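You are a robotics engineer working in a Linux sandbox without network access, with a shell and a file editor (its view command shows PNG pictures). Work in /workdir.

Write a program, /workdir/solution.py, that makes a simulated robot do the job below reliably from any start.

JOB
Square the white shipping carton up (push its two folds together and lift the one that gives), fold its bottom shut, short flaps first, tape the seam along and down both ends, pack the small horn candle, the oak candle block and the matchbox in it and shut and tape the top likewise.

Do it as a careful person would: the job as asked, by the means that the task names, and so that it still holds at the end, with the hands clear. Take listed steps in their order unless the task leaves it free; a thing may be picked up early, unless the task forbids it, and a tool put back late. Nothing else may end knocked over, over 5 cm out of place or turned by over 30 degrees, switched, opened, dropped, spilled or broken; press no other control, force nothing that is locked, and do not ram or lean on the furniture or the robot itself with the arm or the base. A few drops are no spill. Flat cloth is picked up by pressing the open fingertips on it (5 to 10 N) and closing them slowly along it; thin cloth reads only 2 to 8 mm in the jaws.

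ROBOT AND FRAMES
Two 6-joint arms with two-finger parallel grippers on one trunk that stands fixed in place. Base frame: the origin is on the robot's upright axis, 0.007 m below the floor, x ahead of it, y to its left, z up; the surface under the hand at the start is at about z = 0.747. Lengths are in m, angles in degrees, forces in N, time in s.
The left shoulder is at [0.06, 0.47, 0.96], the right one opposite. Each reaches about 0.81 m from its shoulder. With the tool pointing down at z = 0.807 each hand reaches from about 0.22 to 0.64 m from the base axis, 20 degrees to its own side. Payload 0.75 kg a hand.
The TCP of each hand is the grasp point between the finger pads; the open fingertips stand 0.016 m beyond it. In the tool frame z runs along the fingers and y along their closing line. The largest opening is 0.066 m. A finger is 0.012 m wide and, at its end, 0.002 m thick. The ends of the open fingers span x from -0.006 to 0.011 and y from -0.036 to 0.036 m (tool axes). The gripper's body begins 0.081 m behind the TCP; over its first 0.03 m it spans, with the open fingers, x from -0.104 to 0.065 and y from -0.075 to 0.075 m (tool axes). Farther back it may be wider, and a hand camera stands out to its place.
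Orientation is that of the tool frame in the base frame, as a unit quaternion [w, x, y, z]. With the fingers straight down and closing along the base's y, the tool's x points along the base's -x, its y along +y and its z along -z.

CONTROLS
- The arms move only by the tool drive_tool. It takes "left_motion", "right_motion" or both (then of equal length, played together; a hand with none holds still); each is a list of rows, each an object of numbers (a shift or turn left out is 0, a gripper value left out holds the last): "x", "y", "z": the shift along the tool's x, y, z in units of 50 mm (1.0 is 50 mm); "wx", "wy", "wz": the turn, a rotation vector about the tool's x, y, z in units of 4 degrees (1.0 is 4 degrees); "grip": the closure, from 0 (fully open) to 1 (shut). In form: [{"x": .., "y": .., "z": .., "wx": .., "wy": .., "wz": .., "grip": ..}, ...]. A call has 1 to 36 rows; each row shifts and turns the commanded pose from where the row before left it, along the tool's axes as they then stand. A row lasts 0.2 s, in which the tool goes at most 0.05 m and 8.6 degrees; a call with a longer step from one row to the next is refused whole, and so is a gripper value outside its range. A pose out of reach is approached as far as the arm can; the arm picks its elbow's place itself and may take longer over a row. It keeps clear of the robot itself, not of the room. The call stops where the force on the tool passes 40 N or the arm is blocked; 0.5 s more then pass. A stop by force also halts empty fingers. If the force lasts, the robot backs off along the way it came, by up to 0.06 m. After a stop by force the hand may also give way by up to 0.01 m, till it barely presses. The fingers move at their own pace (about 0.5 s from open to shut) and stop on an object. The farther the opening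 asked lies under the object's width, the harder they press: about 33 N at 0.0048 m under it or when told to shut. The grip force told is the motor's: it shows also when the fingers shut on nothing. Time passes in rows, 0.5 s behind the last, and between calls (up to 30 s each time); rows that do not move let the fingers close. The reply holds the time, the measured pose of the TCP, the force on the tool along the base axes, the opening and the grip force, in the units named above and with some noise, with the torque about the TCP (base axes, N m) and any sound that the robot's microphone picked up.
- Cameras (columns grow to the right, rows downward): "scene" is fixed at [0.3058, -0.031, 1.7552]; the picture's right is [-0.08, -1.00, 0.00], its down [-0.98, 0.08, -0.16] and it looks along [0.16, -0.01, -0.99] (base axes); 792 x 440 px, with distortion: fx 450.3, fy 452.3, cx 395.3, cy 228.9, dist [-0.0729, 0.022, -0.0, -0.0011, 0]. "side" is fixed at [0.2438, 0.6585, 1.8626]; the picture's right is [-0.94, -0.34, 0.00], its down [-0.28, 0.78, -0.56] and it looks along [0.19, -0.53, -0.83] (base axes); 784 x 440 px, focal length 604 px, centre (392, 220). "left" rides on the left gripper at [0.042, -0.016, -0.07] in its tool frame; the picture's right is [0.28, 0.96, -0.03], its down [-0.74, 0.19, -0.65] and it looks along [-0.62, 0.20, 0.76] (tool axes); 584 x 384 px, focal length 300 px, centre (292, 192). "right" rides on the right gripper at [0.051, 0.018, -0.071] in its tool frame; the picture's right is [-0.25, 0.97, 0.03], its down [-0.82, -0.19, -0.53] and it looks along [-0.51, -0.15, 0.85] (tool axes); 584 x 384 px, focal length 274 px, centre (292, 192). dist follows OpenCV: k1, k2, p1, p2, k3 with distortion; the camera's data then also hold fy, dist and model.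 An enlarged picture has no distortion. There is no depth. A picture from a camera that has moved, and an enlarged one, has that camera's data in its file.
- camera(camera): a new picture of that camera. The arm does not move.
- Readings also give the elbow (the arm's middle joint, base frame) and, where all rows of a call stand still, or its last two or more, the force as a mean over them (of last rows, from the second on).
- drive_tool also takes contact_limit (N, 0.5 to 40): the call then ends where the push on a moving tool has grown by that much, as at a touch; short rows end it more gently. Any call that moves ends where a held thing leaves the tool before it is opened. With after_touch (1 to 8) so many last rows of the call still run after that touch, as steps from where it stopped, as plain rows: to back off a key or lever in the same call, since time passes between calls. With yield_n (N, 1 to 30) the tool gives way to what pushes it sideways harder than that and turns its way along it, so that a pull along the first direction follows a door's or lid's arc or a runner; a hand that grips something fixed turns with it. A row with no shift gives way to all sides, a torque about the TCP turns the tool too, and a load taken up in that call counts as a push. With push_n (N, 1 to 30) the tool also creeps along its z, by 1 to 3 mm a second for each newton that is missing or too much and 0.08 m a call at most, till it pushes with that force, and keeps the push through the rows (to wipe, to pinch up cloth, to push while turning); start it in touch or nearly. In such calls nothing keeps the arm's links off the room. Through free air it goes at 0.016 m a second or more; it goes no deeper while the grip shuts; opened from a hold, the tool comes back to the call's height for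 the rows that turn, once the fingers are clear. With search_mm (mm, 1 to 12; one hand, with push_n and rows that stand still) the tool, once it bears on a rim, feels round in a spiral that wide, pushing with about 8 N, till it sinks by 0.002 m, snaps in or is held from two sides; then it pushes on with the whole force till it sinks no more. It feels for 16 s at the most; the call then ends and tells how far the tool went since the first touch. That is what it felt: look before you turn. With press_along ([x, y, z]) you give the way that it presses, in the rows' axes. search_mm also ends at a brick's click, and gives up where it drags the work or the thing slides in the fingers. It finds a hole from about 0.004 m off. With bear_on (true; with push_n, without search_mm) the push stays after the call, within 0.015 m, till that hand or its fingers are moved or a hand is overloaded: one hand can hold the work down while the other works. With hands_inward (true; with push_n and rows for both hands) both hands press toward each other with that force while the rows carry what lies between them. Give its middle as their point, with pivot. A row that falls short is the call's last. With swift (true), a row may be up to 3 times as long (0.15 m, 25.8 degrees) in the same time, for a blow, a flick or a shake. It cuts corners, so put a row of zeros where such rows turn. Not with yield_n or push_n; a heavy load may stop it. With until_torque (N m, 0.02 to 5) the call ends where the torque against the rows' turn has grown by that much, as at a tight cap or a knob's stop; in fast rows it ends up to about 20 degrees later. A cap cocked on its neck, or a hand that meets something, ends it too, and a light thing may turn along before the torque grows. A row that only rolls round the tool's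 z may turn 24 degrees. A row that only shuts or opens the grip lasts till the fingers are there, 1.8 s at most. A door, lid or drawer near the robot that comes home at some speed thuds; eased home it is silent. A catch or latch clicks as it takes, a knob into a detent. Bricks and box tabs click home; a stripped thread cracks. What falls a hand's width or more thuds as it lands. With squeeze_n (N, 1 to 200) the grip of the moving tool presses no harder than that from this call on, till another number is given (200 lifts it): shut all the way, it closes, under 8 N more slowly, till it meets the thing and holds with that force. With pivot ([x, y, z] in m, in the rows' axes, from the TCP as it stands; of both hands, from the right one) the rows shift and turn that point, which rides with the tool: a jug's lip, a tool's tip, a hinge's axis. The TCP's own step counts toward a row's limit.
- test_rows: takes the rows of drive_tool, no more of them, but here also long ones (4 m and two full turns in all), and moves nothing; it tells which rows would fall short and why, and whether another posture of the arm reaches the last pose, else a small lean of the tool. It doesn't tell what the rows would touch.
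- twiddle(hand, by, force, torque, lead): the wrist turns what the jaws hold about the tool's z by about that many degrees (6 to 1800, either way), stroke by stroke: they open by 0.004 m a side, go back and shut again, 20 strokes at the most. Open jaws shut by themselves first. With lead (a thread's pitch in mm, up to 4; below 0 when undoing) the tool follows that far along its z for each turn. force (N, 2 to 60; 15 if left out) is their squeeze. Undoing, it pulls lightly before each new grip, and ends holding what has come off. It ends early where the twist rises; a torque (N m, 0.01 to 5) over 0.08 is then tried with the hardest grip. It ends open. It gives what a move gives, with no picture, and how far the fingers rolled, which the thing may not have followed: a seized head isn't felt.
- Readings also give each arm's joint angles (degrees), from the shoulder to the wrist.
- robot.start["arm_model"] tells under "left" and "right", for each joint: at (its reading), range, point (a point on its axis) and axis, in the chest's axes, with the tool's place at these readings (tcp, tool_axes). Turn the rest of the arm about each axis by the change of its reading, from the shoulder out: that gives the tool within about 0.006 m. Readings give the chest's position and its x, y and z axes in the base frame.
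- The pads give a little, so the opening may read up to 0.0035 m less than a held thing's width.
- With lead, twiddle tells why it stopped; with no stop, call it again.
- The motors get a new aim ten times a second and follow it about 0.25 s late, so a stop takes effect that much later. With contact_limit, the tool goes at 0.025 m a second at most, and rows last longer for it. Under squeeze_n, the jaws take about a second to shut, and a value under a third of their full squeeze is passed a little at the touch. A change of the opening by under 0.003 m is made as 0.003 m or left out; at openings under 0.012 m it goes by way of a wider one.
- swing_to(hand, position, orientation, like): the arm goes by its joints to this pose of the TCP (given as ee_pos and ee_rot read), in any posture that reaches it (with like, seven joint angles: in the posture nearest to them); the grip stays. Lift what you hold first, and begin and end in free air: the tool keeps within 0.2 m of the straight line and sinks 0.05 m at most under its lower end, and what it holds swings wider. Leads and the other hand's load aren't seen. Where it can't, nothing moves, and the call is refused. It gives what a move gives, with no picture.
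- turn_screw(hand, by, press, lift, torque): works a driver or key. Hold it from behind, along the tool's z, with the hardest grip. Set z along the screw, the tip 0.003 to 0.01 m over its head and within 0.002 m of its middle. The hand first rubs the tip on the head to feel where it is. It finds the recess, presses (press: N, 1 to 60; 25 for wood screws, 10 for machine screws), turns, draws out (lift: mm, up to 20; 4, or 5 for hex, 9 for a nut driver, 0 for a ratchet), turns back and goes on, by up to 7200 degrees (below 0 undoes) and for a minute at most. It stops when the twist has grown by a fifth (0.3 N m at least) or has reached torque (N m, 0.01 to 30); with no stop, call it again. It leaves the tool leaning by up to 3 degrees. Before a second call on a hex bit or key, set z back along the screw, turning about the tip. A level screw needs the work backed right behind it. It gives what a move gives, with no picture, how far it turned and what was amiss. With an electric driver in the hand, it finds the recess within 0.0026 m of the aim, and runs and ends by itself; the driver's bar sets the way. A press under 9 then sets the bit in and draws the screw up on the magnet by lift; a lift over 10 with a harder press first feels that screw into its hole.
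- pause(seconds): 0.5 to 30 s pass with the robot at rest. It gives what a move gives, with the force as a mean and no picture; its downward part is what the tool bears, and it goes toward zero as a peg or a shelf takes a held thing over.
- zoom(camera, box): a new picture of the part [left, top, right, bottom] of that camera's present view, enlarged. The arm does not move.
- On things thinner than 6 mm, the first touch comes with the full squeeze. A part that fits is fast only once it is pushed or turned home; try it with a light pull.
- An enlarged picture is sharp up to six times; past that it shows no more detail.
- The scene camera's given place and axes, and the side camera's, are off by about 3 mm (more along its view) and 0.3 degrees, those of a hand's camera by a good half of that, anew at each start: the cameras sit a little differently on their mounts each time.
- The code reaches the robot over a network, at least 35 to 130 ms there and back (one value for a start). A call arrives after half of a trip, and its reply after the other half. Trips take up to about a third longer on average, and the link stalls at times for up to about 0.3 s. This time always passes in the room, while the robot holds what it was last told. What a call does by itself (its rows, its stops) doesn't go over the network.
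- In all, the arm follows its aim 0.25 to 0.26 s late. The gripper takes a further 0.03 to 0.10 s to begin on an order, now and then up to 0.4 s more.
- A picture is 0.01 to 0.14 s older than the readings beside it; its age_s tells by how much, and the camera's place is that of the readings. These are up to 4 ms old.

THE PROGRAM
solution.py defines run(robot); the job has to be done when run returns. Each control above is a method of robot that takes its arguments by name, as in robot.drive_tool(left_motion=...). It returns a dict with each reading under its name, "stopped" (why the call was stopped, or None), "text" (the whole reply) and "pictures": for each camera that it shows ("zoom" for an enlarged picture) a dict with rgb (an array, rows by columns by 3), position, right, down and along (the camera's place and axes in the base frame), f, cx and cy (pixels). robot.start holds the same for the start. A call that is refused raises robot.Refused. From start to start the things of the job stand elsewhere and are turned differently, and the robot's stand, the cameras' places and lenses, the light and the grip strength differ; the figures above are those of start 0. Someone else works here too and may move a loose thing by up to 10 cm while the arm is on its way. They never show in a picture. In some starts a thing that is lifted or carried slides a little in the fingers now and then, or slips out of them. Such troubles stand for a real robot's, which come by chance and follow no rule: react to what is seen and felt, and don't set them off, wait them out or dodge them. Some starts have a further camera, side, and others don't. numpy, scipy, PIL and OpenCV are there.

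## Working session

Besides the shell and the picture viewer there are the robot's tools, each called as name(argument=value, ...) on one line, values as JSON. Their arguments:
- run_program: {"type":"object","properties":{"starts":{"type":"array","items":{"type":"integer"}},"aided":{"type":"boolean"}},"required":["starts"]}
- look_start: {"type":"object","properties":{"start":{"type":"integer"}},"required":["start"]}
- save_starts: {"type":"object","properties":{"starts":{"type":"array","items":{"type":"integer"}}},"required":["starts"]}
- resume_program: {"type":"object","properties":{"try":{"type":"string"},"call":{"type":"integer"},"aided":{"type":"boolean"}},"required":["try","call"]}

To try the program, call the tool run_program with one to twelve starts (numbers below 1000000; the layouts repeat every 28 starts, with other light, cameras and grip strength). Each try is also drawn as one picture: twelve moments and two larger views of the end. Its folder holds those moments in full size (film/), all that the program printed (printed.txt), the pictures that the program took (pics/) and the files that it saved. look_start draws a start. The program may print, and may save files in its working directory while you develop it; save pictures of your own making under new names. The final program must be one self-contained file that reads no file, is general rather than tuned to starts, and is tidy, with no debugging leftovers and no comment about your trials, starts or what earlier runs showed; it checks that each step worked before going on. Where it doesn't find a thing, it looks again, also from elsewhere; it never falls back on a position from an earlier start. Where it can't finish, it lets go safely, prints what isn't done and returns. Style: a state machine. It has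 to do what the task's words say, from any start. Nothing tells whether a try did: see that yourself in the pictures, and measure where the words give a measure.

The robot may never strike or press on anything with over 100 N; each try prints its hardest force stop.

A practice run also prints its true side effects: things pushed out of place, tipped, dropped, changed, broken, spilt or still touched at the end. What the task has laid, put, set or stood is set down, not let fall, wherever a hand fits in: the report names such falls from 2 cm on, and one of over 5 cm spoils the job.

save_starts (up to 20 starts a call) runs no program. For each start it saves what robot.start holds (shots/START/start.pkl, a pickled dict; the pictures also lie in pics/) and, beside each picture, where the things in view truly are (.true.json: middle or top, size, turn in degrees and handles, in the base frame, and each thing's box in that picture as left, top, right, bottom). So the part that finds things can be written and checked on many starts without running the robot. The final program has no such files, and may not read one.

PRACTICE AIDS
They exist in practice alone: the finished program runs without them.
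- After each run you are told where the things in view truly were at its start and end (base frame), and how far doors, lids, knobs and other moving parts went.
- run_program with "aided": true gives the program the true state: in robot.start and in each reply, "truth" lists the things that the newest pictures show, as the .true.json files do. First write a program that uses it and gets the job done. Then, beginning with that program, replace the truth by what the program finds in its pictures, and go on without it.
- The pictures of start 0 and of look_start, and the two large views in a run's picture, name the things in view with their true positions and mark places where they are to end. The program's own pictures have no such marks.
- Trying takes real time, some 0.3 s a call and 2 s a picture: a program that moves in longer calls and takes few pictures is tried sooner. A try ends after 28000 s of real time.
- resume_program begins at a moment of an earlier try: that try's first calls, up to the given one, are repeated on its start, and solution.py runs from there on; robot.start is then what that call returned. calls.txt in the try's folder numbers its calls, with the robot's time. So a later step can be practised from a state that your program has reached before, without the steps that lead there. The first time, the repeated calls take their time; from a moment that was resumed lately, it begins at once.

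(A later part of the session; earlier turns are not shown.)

```bash
cd /workdir && cat src/60_job.py
```

```text
# ---------------------------------------------------------------- the job

# Where the carton is worked on (x, y and yaws, the best first): with its ends, or its sides, toward the hands.
UPRIGHT = [(x, y, yaw) for yaw in (-85, -70, -55) for y in (-0.085, -0.1) for x in (0.375, 0.39, 0.405)]
CROSSWISE = [(x, y, -90) for y in (-0.045, -0.03, -0.06) for x in (0.385, 0.37, 0.4, 0.415)]
ASLANT = [(x, y, -40) for x in (0.405, 0.415, 0.425) for y in (-0.085, -0.07, -0.1)]
OPENING_OPTIONS = [(0, -0.015, 0.015)]   # how far from the middle of the folds
STANDING_OPTIONS = [(25, 30, 35, 40), (0, 12, -12, -24)]   # how steeply and how far askew the hand comes
# Where each thing goes in the carton (to the right, away from the robot), and how the hand rolls to get there.
BERTHS = {Horn: (-0.008, -0.04, -20), Block: (-0.015, 0.036, 20), Matchbox: (0.06, 0.038, 20)}


class Job(Hands):
    """The states. Each does one step, looks whether it worked, and gives the next state."""

    def __init__(self, robot):
        super().__init__(robot)
        self.packed, self.taped, self.cleared = [], [], False
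        self.attempts = Counter()

    def attempt(self, state):
        """Under this name the attempts at a state are counted."""
        return state.__name__, len(self.taped), len(self.packed)

    def judge(self):
        """The state that the carton, as it was last seen, calls for."""
        carton = self.carton
        if len(self.things) + len(self.packed) <= len(GOODS):
            return self.take_stock
        if not self.cleared:
            return self.clear
        if abs(carton.R[2, 2]) < 0.9:
            return self.align if carton.corner < 15 or self.standing_merit(carton) < -3 else self.stand_up
        if carton.upper in self.taped:
            return self.turn_over if carton.upper == BOTTOM else self.finish
        if not self.taped and abs(carton.corner - 90) > 6:
            return self.square
        if self.taped and len(self.packed) < len(GOODS):
            return self.flare
        if self.upper_folds(LONG).min() > 40:
            return self.tape
        return self.fold_long if self.upper_folds(SHORT).min() > 80 else self.fold_short

    def recover(self):
        """After a mishap, frees the hands and looks how things stand."""
        self.failures[self.option] += 1
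        self.option = None
        self.let_go()
        if self.ground:
            self.see_carton()
        for kind in list(self.lost):
            self.find(kind, self.lost[kind])
            del self.lost[kind]
        return self.judge()

    # -- making room

    def take_stock(self):
        for arm in self.arms:
            self.anchor(arm)
        self.look_round()
        for kind in (Gun,) + GOODS[::-1]:
            self.find(kind)
        self.ground.add(self.things.values())
        return self.clear

    def clear(self):
        """Moves the goods that lie in the way, or awkwardly, to a plain place in front of the left arm."""
        for kind in GOODS:
            thing = self.things[kind]
            handy = self.choose(lambda *o: self.grasp_run(self.left, thing, *o), (kind.turns, GRASP_LEANS[:1]), kind)[0]
            if handy < 2 or (thing.balls[:, 1] - thing.balls[:, 3]).min() < 0.16 or box_gap(thing.balls, self.carton.boxes) < 0.07:
                self.park(kind)
                return self.clear
        self.cleared = True
        return self.align

    def park(self, kind):
        """One move toward that: the left hand takes it there, the right hands it over, or it is drawn nearer."""
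        thing = self.things[kind]
        askews = sorted({0, *kind.play, *-vec(*kind.play)}, key=abs)
        turns = [turned + half + askew for askew in askews for half in (0, 180) for turned in kind.turns]
        options = turns, (25, 10, 40, 54), (0, 8, -8, 14, -14)

        def takers(pose):
            return (arm for arm in self.arms
                    if self.choose(lambda *option: self.grasp_run(arm, pose, *option), options, kind)[0] > 0)

        for arm in takers(thing):
            self.pick(arm, kind, *options)
            return self.put(arm, self.parking_place(arm, kind))
        for other in GOODS[:GOODS.index(kind)]:
            if other in self.things and norm(self.things[other].centre - thing.centre) < 0.2:
                return self.park(other)

        def build(arm, *stance):
            centre, _, half = self.things[kind].box
            return self.dragging_run(arm, centre + Z * half[2] + np.linspace(ZERO, step, 3), turned, thing.width - 0.012, *stance)

        for turned, length, toward in itertools.product((0, 30, -30), (0.07, 0.1, 0.13), range(75, 300, 15)):
            step = heading(toward) * length
            poses = [thing.nudged(vec(*step, turned, 0) * t) for t in (0.3, 0.7, 1)]
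            swept = np.vstack([pose.balls for pose in poses])
            if (min(ball_gap(swept, self.clutter(kind)), box_gap(swept, self.carton.boxes)) > 0
                    and self.choose(build, [self.arms] + DRAGGING_OPTIONS, kind)[0] > -3
                    and all(any(takers(pose)) for pose in poses[1:])):
                self.drag(build, self.arms, *DRAGGING_OPTIONS, kind=kind)
                return self.find(kind, poses[2].centre)
        raise Trouble('the %s is out of reach' % kind.name)

    def parking_place(self, arm, kind):
        if arm is self.left:
            region, best, leans = self.ground.plain & (PLAN[..., 0] > 0.4) & (PLAN[..., 1] > 0.25), vec(0.47, 0.55, 0), [25]
        else:
            region, best, leans = self.ground.room > 0.05, vec(0.42, 0, 0), [25, 40]
        spots = PLAN[::7, ::7][region[::7, ::7]]
        apart = cdist(spots, level(self.clutter(kind)[:, :3])).min(axis=1)
        spots = spots[np.argsort(np.linalg.norm(spots - best, axis=1) - 10 * np.minimum(apart, 0.11))]
        for spot, yaw in itertools.product(spots[:150], (0, 25, -25, 50, -50, 180, 155, 205, 90, 65, 115, 270, 245, 295)):
            thing = kind(spot + Z * (self.table + 0.002), turn(Z, yaw), arm.grip.size)
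            if self.merit(self.laying_run(arm, thing), kind) > 3 and self.choose(
                    lambda *option: self.grasp_run(self.left, thing, *option), (kind.turns, leans), kind)[0] > 4:
                return thing
        raise Trouble('there is no free place for the %s' % kind.name)

    def align(self):
        """Slides the flat carton to where both hands can open it and stand it up."""
        opening = self.choose(lambda *option: self.opening_runs(self.carton, *option), OPENING_OPTIONS)[0]
        if min(opening, self.standing_merit(self.carton.opened(22).resting(self.table))) > 1:
            return self.open_up

        def cost(pose):
            return (np.hypot(norm(level(pose.centre - vec(0.465, -0.12, 0))), 0.003 * wrap(bearing(pose.R[:, 0]) + 90))
                    + 4 * max(0, 0.06 - box_gap(self.clutter(), pose.boxes)))

        goal = min((Carton.lying(vec(x, y, self.table + FLAT_HEIGHT), yaw, FLAT_CORNER) for x in (0.445, 0.465)
                    for y in np.arange(-0.18, 0, 0.015) for yaw in (-100, -90, -80)), key=cost)
        if self.attempts[self.attempt(self.align)] > 1 and np.abs(level(goal.corners() - self.carton.corners())[:2]).max() < 0.015:
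            return self.open_up

        def build(share, across, *stance):
            u, fold = unit(level(self.carton.R[:, 0])), level(self.carton.corners()[0])
            middle = fold + u * (LENGTH + WIDTH) / 2 + Z * (self.table + 0.01)
            turned, step = wrap(bearing(goal.R[:, 0]) - bearing(u)), level(goal.centre - middle)

            def track(offset):
                return [middle + step * t + turn(Z, turned * t) @ offset for t in np.linspace(0, share, 5)]

            corner = min((u * 0.15 * i + cross(Z, u) * across * k for i in (1, -1) for k in (1, -1)),
                         key=lambda offset: norm(track(offset)[2] - self.left.shoulder))
            return {arm: self.dragging_run(arm, track(-corner * arm.sign), 0, 0.016, *stance)[arm] for arm in self.arms}

        self.drag(build, (1, 0.6, 0.3), (0.03, 0.1), *DRAGGING_OPTIONS)
        self.see_flat(goal)
        return self.align

    def spot(self, carton, places):
        """The carton at the first of these places where it has room."""
        def room(placed_carton):
            feet = np.array([flap.hinge + flap.crease * k for flap in map(placed_carton.flap, LONG) for k in (-0.03, 0.03)])
            return min(0.015, self.ground.margin(feet).min(), box_gap(self.clutter(), placed_carton.boxes) - 0.01)

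        return max((carton.stood(*place) for place in places), key=room)

    # -- squaring up

    def opening_runs(self, flat, aside):
        """The left hand stops the lower fold, the right pushes the other against it and lifts it."""
        u = unit(level(flat.R[:, 0]))
        stop = level(flat.corners()[0]) + Z * self.table + cross(Z, u) * aside
        lean = (24, 27, 31, 35)[self.attempts[self.attempt(self.open_up)] % 4]
        sole = norm(HEEL - TOE)
        hinge = stop + u * LENGTH + Z * sole * sin(10)

        def left(out=0.0, up=0.0, push=0, down=0):
            return placed(stop - u * out + Z * (up + sole * sin(lean)), leaning(u, lean), 0.05, u * push - Z * down, TOE)

        def right(angle, out=0.0, up=0.0, push=0, down=0):
            fold = hinge + u * (WIDTH * cos(angle) + 0.0015) + Z * max(0, WIDTH * sin(angle) - 0.005)
            return placed(fold + u * out + Z * up, leaning(-u, np.clip(angle + 1, 10, 25)), 0.05, -u * push - Z * down, TOE)

        start = flat.corner
        pairs = [(left(0.012, 0.08), right(0, 0.012, 0.08)), (left(0.01, 0.012), right(0, 0.01, 0.012)),
                 (left(0.01, down=7), right(0, 0.01, down=7))]
        for angle, push in ((0, 0), (0, 6), (3.5, 12), (5, 16), (6.5, 17), (9.5, 16), (14, 11), (20, 8), (35, 5), (50, 4),
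                            (70, 3), (55, 0), (40, 0), (28, 0), (18, 0)):
            push = min(push, 100 / max(start, 1))
            pairs.append((left(push=push, down=4), right(max(angle, start), push=push)))
        pairs += [(left(0.012), right(18, 0.012)), (left(0.012, 0.09), right(18, 0.012, 0.08))]
        return dict(zip(self.arms, map(list, zip(*pairs))))

    def open_up(self):
        entry = self.approach(lambda *option: self.opening_runs(self.carton, *option), *OPENING_OPTIONS)
        self.hover(entry)
        runs = self.feel(part(entry, 2))
        self.move(part(runs, 0, 3), 0.015)
        self.move(part(runs, 3, 8), 0.006)
        self.move(part(runs, 8, 10), 0.03)
        if norm(self.left.point(TOE) - self.right.point(TOE)) < LENGTH + WIDTH - 0.006:
            self.move(part(runs, 10, 12), 0.06)
            self.wait(20)
            self.move(part(runs, 12), 0.06)
        else:
            self.move({arm: [way._replace(force=ZERO) for way in run[8::-1]] + entry[arm][1::-1]
                       for arm, run in runs.items()}, 0.05)
        self.see_carton(self.carton.opened(26), self.carton.opened(14), self.carton)
        return self.judge()

    def standing_merit(self, carton):
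        return self.choose(lambda *option: self.standing_run(carton, *option), STANDING_OPTIONS)[0]

    def standing_run(self, carton, slope, skew):
        """The right hand takes the upper long bottom flap between its jaws, tips the carton up and lets it hang."""
        away = -unit(level(carton.R[:, 2]))
        u = cross(away, Z)
        far_edge = level(carton.centre + away * (HALF_WALL + FLAP)) + Z * self.table

        def hold(pose, bend, steep, opening):
            flap = pose.flap(2, BOTTOM)
            R = frame(-flap.along(-steep), x=pose.R[:, 0]) @ turn(Y, -skew)
            return placed(flap.point(0.04, -bend) + flap.crease * ((pose.centre - flap.hinge) @ flap.crease), R, opening, at=PAD)

        bend = -carton.flap(2, BOTTOM).angle
        gap = slope - bend
        run = [hold(carton.moved(turn(u, -gap * t), far_edge), bend + gap * t, slope - gap * t,
                    min(OPEN, 0.016 + 0.075 * abs(sin(gap * (1 - 2 * t))))) for t in np.linspace(0, 0.5, 4)]
        ahead = backed(run[0], 0, -away * 0.05)
        goal = self.standing_place(carton)
        lifted, over = backed(run[-1], 0, Z * 0.06 + away * 0.02), hold(goal, 0, 0, 0)
        return {self.right: [backed(ahead, 0, Z * 0.05), ahead] + run
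                + [backed(blend(lifted, over, t), 0, Z * min(0.035, t / 10)) for t in np.linspace(0, 1, 6)]
                + [backed(hold(goal, 10, 10, 0), 0, -Y * 0.04)]}

    def standing_place(self, carton):
        return self.spot(Carton(ZERO, frame(Z, x=-Y), carton.corner, carton.folds).resting(self.table), UPRIGHT)

    def stand_up(self):
        arm = self.right
        runs = self.approach(lambda *option: self.standing_run(self.carton, *option), *STANDING_OPTIONS)
        self.descend(part(runs, 0, 6), 0.05)
        self.pinch(arm)
        self.move(part(runs, 6, -1), 0.08)
        self.carton = hanging = self.standing_place(self.carton).moved(np.eye(3), ZERO, Z * 0.035)
        arm.busy, flap = True, hanging.flap(2)
        guesses = [hanging.moved(turn(flap.crease, bend), flap.hinge).folded([2], -bend).opened(hanging.corner + wider)
                   for bend in (3, 13) for wider in (-4, 8)]
        seen = self.recognise(self.look_at(hanging.centre, 0.36, 30), guesses, aloft=True).shape
        goal = self.standing_place(seen)
        Q = goal.R @ seen.R.T

        def plumb(nearer):
            down = arm.way._replace(p=goal.centre - Y * nearer + Q @ (arm.way.p - seen.centre), R=Q @ arm.way.R)
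            return {arm: [backed(down, 0, Z * 0.02), down]}

        nearer, = self.choose(plumb, [np.arange(0, 0.08, 0.015)])[1]
        self.move(plumb(nearer), 0.03)
        arm.busy = False
        self.leave(0.03, arm)
        self.see_carton(goal.moved(np.eye(3), ZERO, -Y * nearer))
        return self.judge()

    def pinch(self, *arms):
        self.jaws(0, *arms, squeeze_n=200)
        if not all(0.001 < arm.width < 0.007 for arm in arms):
            raise Trouble('the flap is not in the jaws')

    def square(self):
        """Each hand pinches a short flap, and both swing the walls well past square and back."""
        goal = self.spot(self.carton.opened(90), CROSSWISE)

        def build(lean):
            start = np.r_[self.carton.centre[:2], bearing(self.carton.R[:, 0]), self.carton.corner, 0, lean]
            aloft = vec(0.31, -0.09, -90, 158, 0.05, 0)
            end = np.r_[goal.centre[:2], bearing(goal.R[:, 0]), 90, 0, 0]

            def ways(pose, higher=0.0, steeper=0, opening=0.0):
                x, y, yaw, corner, up, tilt = pose
                carton = self.carton.stood(x, y, yaw).opened(corner)
                return [placed(carton.flap(2 - arm.sign).point(0.052, 0) + Z * (up + higher),
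                               leaning(heading(yaw + corner), tilt + steeper), opening, at=PAD) for arm in self.arms]

            pairs = [ways(start, 0.07, 12, 0.028), ways(start, 0.046, 8, 0.028), ways(start, 0, 0, 0.028)]
            pairs += [ways(start + (aloft - start) * t, 0.05 * t * (1 - t)) for t in np.linspace(0, 1, 7)]
            pairs += [ways(aloft + (end - aloft) * t, 0.02 * t) for t in (0.33, 0.67, 1)] + [ways(end)]
            return dict(zip(self.arms, map(list, zip(*pairs))))

        runs = self.approach(build, (0, 4, 8, 12))
        self.descend(part(runs, 0, 3))
        self.pinch(*self.arms)
        self.move(part(runs, 3, -4))
        self.wait(4)
        self.move(part(runs, -4), 0.08)
        self.leave(0.05, *self.arms)
        self.see_carton(goal.opened(88))
        return self.judge()

    def leave(self, opening, *arms):
        """Opens the jaws and draws them off the flaps."""
        self.jaws(opening, *arms)
        ways = {}
        for arm in arms:
            way = backed(arm.way, 0.055)
            sideways = cross(way.p - arm.shoulder, Z)
            ways[arm] = max((swung(way, way.p, sideways, lean) for lean in (0, 5, 10, 15)),
                            key=lambda option: min(arm.plan([option])[0], 3))
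        self.move(ways, 0.1)

    # -- moving the standing carton

    def bring(self, station):
        """Takes the carton by a long flap and swings it round to its place."""
        goal = self.spot(self.carton, station)
        if np.abs(goal.corners() - self.carton.corners()).max() < 0.016:
            return

        def build(arm, side, end, lean):
            flap = self.carton.facing(-(X + Y) * side, LONG)
            R = frame(-flap.along(np.clip(flap.angle, -25, 25)), x=flap.crease * end) @ turn(Y, -lean)
            way = placed(flap.point(0.052), R, 0.03 + 0.0006 * max(0, flap.angle - 25), at=PAD)
            turned, step = wrap(bearing(goal.R[:, 0]) - bearing(self.carton.R[:, 0])), level(goal.centre - self.carton.centre)
            return {arm: [backed(way, 0.08), backed(way, 0.05), way]
                    + [swung(way._replace(opening=0), self.carton.centre, Z, turned * t, step * t + Z * 0.004 * (t < 1))
                       for t in np.linspace(0, 1, 7)]}

        runs = self.approach(build, self.arms[::-1], (1, -1), (1, -1), (0, 12, -12, 24))
        self.descend(part(runs, 0, 3))
        self.pinch(*runs)
        self.move(part(runs, 3))
        self.leave(0.03, *runs)
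        self.see_carton(goal)

    # -- flaps

    def upper_folds(self, walls):
        return self.carton.folds[self.carton.upper, list(walls)]

    def fold_short(self):
        """Pushes both short flaps far in and holds them there, so that they spring back to level."""
        self.bring(CROSSWISE)

        def run(arm):
            flap = self.carton.facing(-Y * arm.sign, SHORT)
            away = flap.crease * np.sign(flap.crease[0])

            def way(angle, push=0, up=0.0):
                lean, radius = np.interp(angle, (-20, 60, 90), (50, 22, 8)), np.interp(angle, (30, 90), (0.055, 0.035))
                R = frame(-Z * cos(lean) - flap.out * sin(lean) + away * sin(np.interp(angle, (60, 90), (0, 8))), x=-away)
                normal = flap.normal(angle)
                return placed(flap.point(radius, angle) + normal * 0.004 + Z * up, R, 0, -normal * push)

            return ([way(min(flap.angle, 70) - 18, up=0.04), way(min(flap.angle, 85) - 15), way(flap.angle)]
                    + [way(angle, np.interp(angle, (30, 90), (4, 7))) for angle in np.linspace(flap.angle + 10, 145, 8)]
                    + [way(120), way(100), way(70), way(70, up=0.09)])

        runs = self.approach(lambda: {arm: run(arm) for arm in self.arms})
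        self.descend(part(runs, 0, -4), 0.05)
        self.wait(20)
        self.move(part(runs, -4), 0.07)
        self.see_carton(self.carton.folded(SHORT, 88))
        return self.judge()

    def folding_run(self, arm, aside):
        flap = self.carton.facing(-Y * arm.sign, LONG)
        toward = turn(Z, aside) @ -flap.out

        def way(angle, push=0, back=0.0, up=0.0):
            normal = flap.normal(angle)
            point = flap.point(0.06, angle) - self.carton.lengthwise(X) * 0.02 + normal * 0.003 - toward * back + Z * up
            return placed(point, leaning(toward, np.interp(angle, (-20, 10), (70, 60))), 0, -normal * push, HEEL)

        return ([way(flap.angle, 0, 0.04, 0.05), way(flap.angle, 0, 0.02, 0.005), way(flap.angle)]
                + [way(angle, 5) for angle in np.linspace(flap.angle + 5, 90, 8)] + [way(90, 10)]
                + [way(70), way(50), way(35), way(35, 0, 0.03, 0.03)])

    def fold_long(self):
        """Folds both long flaps shut and holds them, so that they spring back only part of the way."""
        self.bring(ASLANT)
        runs = self.approach(lambda *asides: {arm: self.folding_run(arm, aside) for arm, aside in zip(self.arms, asides)},
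                             (28, 38), (-20, 20))
        self.descend(part(runs, 0, -4), 0.04)
        self.wait(15)
        self.move(part(runs, -4), 0.07)
        self.see_carton(self.carton.folded(LONG, 53))
        return self.judge()

    def flare(self):
        """Bends the top flaps outward, to make room for the hand."""
        for walls, station in ((LONG, None), (SHORT, CROSSWISE)):
            if self.upper_folds(walls).max() < -12:
                continue
            if station:
                self.bring(station)

            def run(arm, nearer, lean):
                flap = self.carton.facing(-Y * arm.sign, walls)
                away = flap.crease * np.sign(flap.crease[0])

                def way(angle, tilt, opening=0.0, radius=0.052):
                    return placed(flap.point(radius, angle) - away * nearer, turn(flap.crease, tilt) @ leaning(away, lean),
                                  opening, at=PAD)

                first = way(flap.angle, -12, 0.05, 0.07)
                return ([backed(first, 0.065), backed(first, 0.035), first, way(min(flap.angle, 5), -12, 0.05)]
                        + [way(angle, angle) for angle in (-12, -30, -45, -35, -22)])

            runs = self.approach(lambda *option: {arm: run(arm, *option) for arm in self.arms},
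                                 (0, 0.03, 0.06) if walls is LONG else (0, 0.025), (0, 12, 24))
            self.descend(part(runs, 0, 4))
            self.pinch(*self.arms)
            self.move(part(runs, 4, -2))
            self.wait(4)
            self.move(part(runs, -2))
            self.leave(0.025, *self.arms)
            self.see_carton(self.carton.folded(walls, -21))
            return self.flare
        self.bring(CROSSWISE)
        return self.pack

    def turning_runs(self, pitch, dip, x, yaw):
        """While the right hand holds the carton down, the left pinches a long top flap by its near edge.

        It rolls the carton over, sets its far end down and lets it swivel in the jaws till it stands.
        """
        carton = self.carton
        u = carton.lengthwise(X)
        a = cross(Z, u)
        edge = level(carton.facing(a, LONG, TOP).point(0.055)) - u * 0.088 + Z * (self.table + 0.018)
        R = leaning(u, 90 - pitch)
        press = placed(carton.lid - a * 0.035, leaning(a, 20), 0.06, -Z * 14, HEEL)
        run = [placed(edge - u * back + Z * up, R, 0.024, u * push)
               for back, up, push in ((0.05, 0.07, 0), (0.04, 0.012, 0), (0.028, 0, 0), (0, 0, 4))]
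        middle = R.T @ (level(carton.centre) + Z * (self.table + 0.09) - edge) + TIP
        run.append(placed(edge + Z * 0.05, R, 0))
        place = vec(x, -0.04, 0)
        for t in np.linspace(0.125, 1, 8):
            R = leaning(heading(bearing(u) * (1 - t) + yaw * t), 90 - pitch * (1 - t)) @ turn(Z, -180 * t)
            run.append(placed(level(carton.centre) * (1 - t) + place * t + Z * (self.table + 0.17 + 0.08 * t * (1 - t)), R, 0, at=middle))
        u, a = heading(yaw), heading(yaw + 90)
        foot = place + Z * self.table - a * 0.077 + u * 0.114
        run += [placed(foot + turn(a, pitch * (1 - t)) @ (Z * 0.163 - u * 0.202), leaning(u, 90 - dip * t) @ turn(Z, 180), 0)
                for t in np.linspace(0, 1, 5)]
        return {self.right: [backed(press, 0, Z * 0.06), backed(press, 0, Z * 0.015), press, press], self.left: run}

    def turn_over(self):
        left, right = self.arms
        runs = self.approach(self.turning_runs, (30, 36, 42, 47), (28, 20), (0.42, 0.44), (-20, -12))
        self.descend(part(runs, 0, 4), 0.03)
        self.pinch(left)
        self.move({right: [right.shifted(), backed(right.way, 0.06, Z * 0.03)], left: left.shifted()})
        self.retire(right)
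        self.move({left: runs[left][4]}, 0.06)
        self.move({left: runs[left][5:-5]}, spin=25)
        self.move({left: runs[left][-5:]}, 0.05)
        u, carton = unit(level(left.way.R[:, 2])), self.carton
        centre = left.point() + u * 0.088 + cross(Z, u) * 0.077
        goal = carton.moved(turn(carton.R[:, 0], 180), carton.centre).stood(*centre[:2], bearing(u))
        self.jaws(0.02, left)
        self.move({left: [left.shifted(Z * 0.03 - u * 0.03), left.shifted(Z * 0.1 - u * 0.03)]}, 0.08)
        self.see_carton(goal, carton)
        return self.judge()

    # -- packing

    def packing_run(self, kind):
        grip = self.left.grip
        along, across, roll = BERTHS[kind]
        u = self.carton.lengthwise(-Y)
        lean = np.degrees(np.arccos(-grip.R[2, 2]))
        floor = level(self.carton.centre) + Z * (self.table + 0.008)
        berth = placed(floor + u * along + cross(Z, u) * across + Z * abs(sin(roll)) * grip.width / 2,
                       turn(u, roll) @ leaning(u, lean), at=grip.centre)
        aside = -u * (along + 0.03)
        return {self.left: [backed(berth, 0, Z * 0.19 + aside), backed(berth, 0, Z * 0.08 + aside * 0.35), berth,
                            backed(berth, 0, turn(u, roll) @ Z * 0.04 - u * 0.01), backed(berth, 0, Z * 0.19 + aside)]}

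    def pack(self):
        arm = self.left
        for kind in GOODS:
            if kind in self.packed:
                continue
            self.pick(arm, kind, kind.turns, GRASP_LEANS)
            self.see_carton()
            runs = self.packing_run(kind)
            self.reach(runs)
            self.descend(part(runs, 0, 3), 0.05)
            self.check_grip(arm)
            self.release(arm)
            self.packed.append(kind)
            del self.things[kind]
            self.move(part(runs, 3), 0.08)
            return self.pack
        self.see_carton()
        return self.fold_short

    # -- taping

    def rolling(self, x, z, tilt, force=ZERO):
        """The way point with the roller so many mm beyond and above the lid's middle, and the gun so tilted."""
        u, grip = self.carton.lengthwise(X), self.right.grip
        gun = frame(cross(u, Z), x=-Z * cos(tilt) - u * sin(tilt))
        return placed(self.carton.lid + (u * x + Z * z) / 1000, gun @ grip.R.T, 0, force, grip.at(Gun.roller + Z * 29))

    def stroke(self, via, start, end):
        """The roller comes by way of `via`, is pressed on, rolls from start to end and is lifted."""
        side = 0 if start[1] > 0 else np.sign(start[0])
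        force = -6.8 * side * self.carton.lengthwise(X) if side else -10 * Z
        off = vec(13 * side, 0 if side else 12, 0)
        return [self.rolling(*via), self.rolling(*start + off), self.rolling(*start), self.rolling(*start, force),
                self.rolling(*end, force), self.rolling(*end + off)]

    def outward_run(self, steep, tilt):
        """Up the far wall and along the far part of the seam. Tilted so, the gun does not pry the jaws open."""
        return {self.right: self.stroke((150, 60, steep - 12), (126, -58, steep), (126, -8, steep))
                + self.stroke((132, 24, steep - 10), (101, 12, tilt + 4), (35, 12, tilt))}

    def homeward_run(self, steep, tilt, depth):
        """Along the rest of the seam, down the near wall, and off over the blade."""
        return {self.right: self.stroke((50, 32, tilt), (55, 12, tilt), (-101, 12, tilt))
                + self.stroke((-132, 24, steep + 20), (-126, -8, steep), (-126, -depth, steep))
                + [self.rolling(-165, 0, -50), self.rolling(-160, 70, -45), self.rolling(-120, 110, -45)]}

    def pressing_run(self, along, across, opening, aside, lean):
        """The left hand holds the lid down."""
        u = self.carton.lengthwise(X)
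        way = placed(self.carton.lid + u * along + cross(Z, u) * across, leaning(heading(bearing(u) - aside), lean), opening, at=HEEL)
        return {self.left: [backed(way, 0, Z * 0.08), backed(way, 0, Z * 0.035),
                            backed(way, 0, Z * 0.015)._replace(force=-Z * 12), way._replace(force=-Z * 20)]}

    def lay(self, run):
        """Rolls two strokes, each again and harder till the tape is heard to come off the roll."""
        arm = self.right
        for stroke in (run[:6], run[6:12]):
            self.move({arm: stroke[:2]}, 0.08)
            self.settle(arm)
            for harder in 0.85 + 0.15 * self.attempts[self.attempt(self.tape)] + vec(0, 0.25, 0.5):
                self.move({arm: stroke[1:3]}, 0.04)
                self.move(self.feel({arm: [way._replace(force=way.force * harder) for way in stroke[3:]]}), 0.04)
                if 'rip' in self.heard:
                    break

    def tape(self):
        """Lays one strip over the carton from the far wall to the near one."""
        left, right = self.arms
        self.pick(right, Gun, (0, 5, -5, 10, -10), [Gun.lean])
        outward = self.choose(self.outward_run, [(48, 44, 40, 35, 28), (0, -6, 6, 12)])[1]
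        self.reach({right: [self.rolling(70, 100, 25)] + self.outward_run(*outward)[right]})
        self.see_gun(right)
        self.descend(self.approach(self.pressing_run, [-0.04], [0], [OPEN], (12, 22, 0, 30), (42, 34, 50)), 0.04)
        left.busy = True
        ajar, self.carton = self.carton, self.carton.folded(range(4), 90)
        self.lay(self.outward_run(*outward)[right])

        self.move({left: [left.shifted(), left.shifted(Z * 0.025), left.shifted(Z * 0.04 - self.carton.lengthwise(X) * 0.03)]}, 0.05)
        runs = self.easiest(self.pressing_run, [-0.02], [0.056], [0.03], (90, 78, 66, 55), (55, 65))
        self.reach(runs)
        self.move(runs, 0.06)
        run = self.easiest(self.homeward_run, (-74, -70, -66, -62, -56), (-14, -20, -26, -32), (58, 48))[right]
        self.wring(right, run)
        self.lay(run)
        self.move({right: run[12:]}, 0.08)

        self.move({left: [left.shifted(), backed(left.way, 0.05, Z * 0.04)]})
        left.busy = False
        self.put_back(right)
        self.see_carton(self.carton, ajar)
        self.taped.append(self.carton.upper)
        return self.judge()

    def finish(self):
        for arm in self.arms:
            self.retire(arm)


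def run(robot):
    job = Job(robot)
    state = job.take_stock
    while state:
        state = state()
```

```bash
cd /workdir && cat src/00_head.py src/10_motion.py
```

```text
"""Sets a shipping carton up, tapes its bottom, packs it and tapes its top."""
import itertools
from collections import Counter, namedtuple
from contextlib import suppress
from functools import cached_property, lru_cache

import cv2
import numpy as np
from scipy.interpolate import CubicSpline
from scipy.spatial.distance import cdist
from scipy.spatial.transform import Rotation

X, Y, Z = np.eye(3)
ZERO = np.zeros(3)


class Trouble(Exception):
    """A step did not work."""


# ---------------------------------------------------------------- geometry

def vec(*values):
    return np.array(values, float)


def norm(v):
    return float(np.sqrt(np.dot(v, v)))


def unit(v):
    return v / norm(v)


def cos(degrees):
    return np.cos(np.radians(degrees))


def sin(degrees):
    return np.sin(np.radians(degrees))


def cross(a, b):
    return vec(a[1] * b[2] - a[2] * b[1], a[2] * b[0] - a[0] * b[2], a[0] * b[1] - a[1] * b[0])


def heading(degrees):
    return vec(cos(degrees), sin(degrees), 0)


def bearing(v):
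    return float(np.degrees(np.arctan2(v[1], v[0])))


def wrap(degrees, period=360):
    return (degrees + period / 2) % period - period / 2


def exp_rot(v):
    return cv2.Rodrigues(np.asarray(v, float))[0]


def log_rot(R):
    return Rotation.from_matrix(R).as_rotvec()


def turn(axis, degrees):
    return exp_rot(unit(axis) * np.radians(degrees))


def angle_between(R1, R2):
    return float(np.degrees(np.arccos(np.clip((np.sum(R1 * R2) - 1) / 2, -1, 1))))


def frame(z, x=None, y=None):
    """Axes with the given z, and x or y as near as can be to the given one."""
    z = unit(z)
    x = unit(cross(y, z)) if x is None else unit(x - z * (x @ z))
    return np.column_stack([x, cross(z, x), z])



def leaning(toward, lean):
    """Axes of a hand that points down and `lean` degrees toward that side, its bulky back up."""
    return frame(toward * sin(lean) - Z * cos(lean), y=cross(Z, toward))


def level(v):
    return v * (X + Y)


Box = namedtuple('Box', 'centre R half')


def box_distance(points, boxes):
    """How far each point lies outside the nearest box."""
    centres, axes, halves = (np.array(part) for part in zip(*boxes))
    local = np.einsum('pbi,bij->pbj', points[:, None] - centres, axes)
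    beyond = np.abs(local) - halves
    return (np.linalg.norm(np.maximum(beyond, 0), axis=2) + np.minimum(beyond.max(axis=2), 0)).min(axis=1)


def shadowed(points, rays, boxes):
    """Whether the ray from each point meets a box."""
    centres, axes, halves = (np.array(part) for part in zip(*boxes))
    local = np.einsum('pbi,bij->pbj', points[:, None] - centres, axes)
    way = np.einsum('pi,bij->pbj', rays, axes) + 1e-12
    enter, leave = -local / way - halves / np.abs(way), -local / way + halves / np.abs(way)
    return np.any(np.maximum(enter.max(axis=2), 0) < leave.min(axis=2), axis=1)


def ball_gap(a, b):
    return float((cdist(a[:, :3], b[:, :3]) - a[:, 3:] - b[:, 3]).min())


def box_gap(balls, boxes):
    return float((box_distance(balls[:, :3], boxes) - balls[:, 3]).min()) if boxes else 1.0

# ---------------------------------------------------------------- the arms

UPPER_ARM, FOREARM, HAND_LENGTH, ELBOW_CRANK = 0.3059, 0.3, 0.1997, np.radians(11.25)
TRUNK_LEAN = 0.5
JOINT_LIMITS = np.radians([[-170, 170], [-100, 67], [22, 174], [-170, 170], [-101, 122], [-171, 171]])
EASY_RANGE = np.radians([[-165, 165], [-95, 64], [38, 170], [-165, 165], [-98, 119], [-166, 166]])
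STIFFNESS = vec(82, 230, 280, 60, 120, 33)                     # N m per radian
SAG = np.radians([0, 0.15, 0.19, 0.8, 0.45, 1.0])              # per N m of the arm's weight
DEAD_BAND = np.radians([0.23, 0.03, 0.24, 0.12, 0.07, 0.26])   # what friction holds back
LOAD_BAND = np.radians([0, 0.092, 0.05, 0.04, 0.04, 0.1])      # and per N m on the joint
OPEN = 0.066
TIP = vec(0.004, 0, 0.016)
# How far the joints' zeros, the shoulder's place and lean and the hand camera's place may be off.
ARM_ERRORS = np.r_[np.radians([0.8, 0.8, 0.8, 3, 1.2, 2.5]), [0.003] * 3, np.radians([0.3, 0.3]), [0.002] * 3]
# Which of an arm's balls belong together.
FINGER_PARTS = [slice(14, 24), slice(24, 34)]
ARM_PARTS = [slice(0, 7), slice(7, 14), slice(34, 48), slice(48, 53), slice(53, 58)]
RAIL_CORNERS = np.array(list(itertools.product((-0.025, 0.017), (-0.075, 0.075), (-0.098, -0.072), [0.002])))

# A pose of the TCP, with the jaws' opening and the force to press with at the point `at`.
Way = namedtuple('Way', 'p R opening force at', defaults=(None, ZERO, TIP))


def placed(point, R, opening=None, force=ZERO, at=TIP):
    """The way point that brings the point `at` of the tool to `point`."""
    return Way(point - R @ at, R, opening, force, at)


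def swung(way, pivot, axis, degrees, step=ZERO):
    Q = turn(axis, degrees)
    return way._replace(p=pivot + Q @ (way.p - pivot) + step, R=Q @ way.R)


def backed(way, distance, step=ZERO):
    """The way point drawn back along the fingers, pressing on nothing."""
    return way._replace(p=way.p - way.R[:, 2] * distance + step, force=ZERO)


def ease(q):
    """How many degrees the joints stay from their limits, from a stretched elbow and from a straight wrist."""
    return float(np.degrees(min(np.minimum(q - EASY_RANGE[:, 0], EASY_RANGE[:, 1] - q).min(), abs(q[4]) - 0.17)))


def rot_y(a):
    c, s = np.cos(a), np.sin(a)
    return np.array([[c, 0, s], [0, 1, 0], [-s, 0, c]])


def rot_z(a):
    c, s = np.cos(a), np.sin(a)
    return np.array([[c, -s, 0], [s, c, 0], [0, 0, 1]])


@lru_cache(maxsize=64)
def hand_balls(opening):
    """Balls (x, y, z, radius in the tool frame) that fill the gripper."""
    finger = [(5, 1, 12, 5), (4, 4, 1, 8), (-4, 7, -14, 9), (8, 7, -14, 9), (-12, 10, -30, 11), (9, 10, -30, 11),
              (-19, 12, -45, 12), (15, 12, -45, 12), (-12, 14, -62, 12), (8, 14, -62, 12)]
    balls = [(x, side * (y + 500 * opening), z, r) for side in (-1, 1) for x, y, z, r in finger]
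    balls += [(x, y, -85, 15) for x in (-12, 4) for y in (-63, -42, 42, 63)]
    balls += [(x, y, -85, 15) for x in (-22, 15) for y in (-20, 0, 20)]
    balls += [(x, y, z, 18) for x, z in ((-78, -118), (-97, -110)) for y in (-11, 11)]
    balls += [(-55, 0, -120, 15), (53, -16, -80, 14), (53, 16, -80, 14), (-10, 0, -115, 32), (0, 0, -155, 36),
              (0, 0, -200, 40)]
    return np.array(balls) / 1000


class Arm:
    """Kinematics of one arm, as its motors read it and as the cameras find it."""

    def __init__(self, name):
        self.name = name
        self.sign = -1 if name == 'left' else 1
        self.shoulder = vec(0.06, -0.47 * self.sign, 0.96)
        self.error = np.zeros(len(ARM_ERRORS))
        self.bias = np.zeros(6)
        self.direction = np.zeros(6)
        self.grip = None    # the thing that it carries, in the tool frame
        self.busy = False   # it must stay where it is
        self.read = self.q = self.command = self.way = None
        self.width = self.squeeze = 0.0
        self.force = self.torque = ZERO

    @property
    def error(self):
        return self._error

    @error.setter
    def error(self, values):
        self._error = values
        self.offsets, self.shift, lean, self.eye_error = np.split(values, [6, 9, 11])
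        self.lean = exp_rot(np.r_[lean, 0]) @ turn(Y, TRUNK_LEAN)

    def chain(self, q):
        """TCP, tool axes, joint points and joint axes of the ideal arm."""
        s = self.sign
        base = rot_z(s * q[0])
        elbow = self.shoulder + base @ rot_y(q[1] + ELBOW_CRANK)[:, 2] * UPPER_ARM
        fore = base @ rot_y(q[1] + q[2])
        wrist = elbow + fore[:, 2] * FOREARM
        rolled = fore @ rot_z(s * q[3])
        R = rolled @ rot_y(q[4]) @ rot_z(s * q[5])
        points = np.array([self.shoulder, self.shoulder, elbow, wrist, wrist, wrist])
        axes = np.array([Z * s, base[:, 1], base[:, 1], fore[:, 2] * s, rolled[:, 1], R[:, 2] * s])
        return wrist + R[:, 2] * HAND_LENGTH, R, points, axes

    def true_pose(self, q):
        p, R = self.chain(q + self.offsets)[:2]
        return self.shoulder + self.shift + self.lean @ (p - self.shoulder), self.lean @ R

    def pose(self):
        return self.true_pose(self.read)

    def point(self, at=TIP):
        p, R = self.pose()
        return p + R @ at

    def postures(self, way):
        """The joint readings that give a true pose: with the wrist bent down, and with it bent up."""
        s = self.sign
        R = self.lean.T @ way.R
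        w = self.lean.T @ (way.p - self.shoulder - self.shift) - R[:, 2] * HAND_LENGTH
        d = norm(w)
        if not 0.1 < d < UPPER_ARM + FOREARM:
            return []
        waist = np.arctan2(w[1], w[0])
        lift = (np.arctan2(np.hypot(w[0], w[1]), w[2]) - ELBOW_CRANK
                - np.arccos((UPPER_ARM ** 2 + d * d - FOREARM ** 2) / (2 * UPPER_ARM * d)))
        bend = np.pi + ELBOW_CRANK - np.arccos(
            (UPPER_ARM ** 2 + FOREARM ** 2 - d * d) / (2 * UPPER_ARM * FOREARM))
        M = (rot_z(waist) @ rot_y(lift + bend)).T @ R
        pitch = np.arccos(np.clip(M[2, 2], -1, 1))
        both = [vec(s * waist, lift, bend, s * np.arctan2(k * M[1, 2], k * M[0, 2]), k * pitch,
                    s * np.arctan2(k * M[2, 1], -k * M[2, 0])) - self.offsets for k in (1, -1)]
        return [q for q in both if np.all(q > JOINT_LIMITS[:, 0]) and np.all(q < JOINT_LIMITS[:, 1])]

    def solve(self, way, near):
        return min(self.postures(way), key=lambda q: abs(q[3] - near[3]), default=None)

    def plan(self, ways):
        """The ease of a run of way points and its postures, with the wrist bent down where that is easy."""
        plans = [(-90, [])]
        for q in self.postures(ways[0]):
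            path = [q]
            for way in ways[1:]:
                q = self.solve(way, q)
                if q is None:
                    break
                path.append(q)
            else:
                whirl = np.degrees(np.abs(np.diff(path, axis=0)[:, 3::2]).max(initial=0))
                plans.append((min(*map(ease, path), 65 - whirl), path))
        return max(plans, key=lambda plan: min(plan[0], 6))

    def balls(self, q, opening=None):
        """Balls that fill the arm, and last what it holds, in the base frame."""
        p, R, points, _ = self.chain(q + self.offsets)
        local = hand_balls(self.width if opening is None else opening)
        if self.grip is not None:
            local = np.vstack([local, self.grip.balls])
        t = np.linspace(0, 0.85, 7)[:, None]
        links = points[2] + np.vstack([(points[0] - points[2]) * t[::-1], (points[3] - points[2]) * t])
        centres = (np.vstack([links, p + local[:, :3] @ R.T]) - self.shoulder) @ self.lean.T
        return np.c_[centres + self.shoulder + self.shift, np.r_[np.full(14, 0.04), local[:, 3]]]

    def ideal_hand(self, q):
        """Balls that fill the gripper to its corners, where the robot takes it to be."""
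        p, R = self.chain(q)[:2]
        local = np.vstack([hand_balls(OPEN), RAIL_CORNERS])
        return np.c_[p + local[:, :3] @ R.T, local[:, 3]]

    def give(self, q, force, at):
        """How far the soft joints lag behind their command under weight and force."""
        p, R, points, axes = self.chain(q)

        def torque(point, f):
            return np.sum(axes * np.cross(point - points, f), axis=1)

        elbow, wrist = points[2], points[3]
        weight = (torque(self.shoulder * 0.35 + elbow * 0.65, -7.85 * Z) * vec(1, 1, 0, 0, 0, 0)
                  + torque(elbow * 0.4 + wrist * 0.6, -6.87 * Z) * vec(1, 1, 1, 0, 0, 0)
                  + torque(wrist + R @ vec(-0.01, 0, 0.085), -7.85 * Z))
        outer = torque(p + R @ at, -force)
        if self.grip is not None:
            outer += torque(p + R @ self.grip.at(self.grip.balance), -Z * self.grip.weight)
        friction = (DEAD_BAND + LOAD_BAND * np.abs(weight + outer)) * self.direction
        return SAG * weight + outer / STIFFNESS - friction

    def aim(self, q, force, at):
        """The pose to command so that the joints come to rest at q."""
        self.direction = np.clip(self.direction + (q - self.q) / np.radians(0.12), -1, 1)
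        self.q = q
        return self.chain(q - self.give(q, force, at) - self.bias)[:2]

    def take(self, reply):
        self.read = np.radians(np.delete(reply[self.name + '_joint angles'], 2))
        w, x, y, z = reply[self.name + '_ee_rot']
        self.read_pose = vec(*reply[self.name + '_ee_pos']), Rotation.from_quat([x, y, z, w]).as_matrix()
        p, R, points, axes = self.chain(self.read)
        jacobian = np.cross(axes, p - points).T
        self.read = self.read + jacobian.T @ np.linalg.solve(
            jacobian @ jacobian.T + 0.01 * np.eye(3), self.read_pose[0] - p)
        self.width = reply[self.name + '_width']
        self.squeeze = reply[self.name + '_gripper_force']
        self.force = vec(*reply[self.name + '_ft_force'])
        self.torque = vec(*reply[self.name + '_ft_torque'])

    def stand(self):
        """Plan on from where the arm really is."""
        self.q = self.read
        self.way = Way(*self.pose())

    def shifted(self, step=ZERO, opening=None, force=ZERO):
        return Way(self.way.p + step, self.way.R, opening, force, self.way.at)
```

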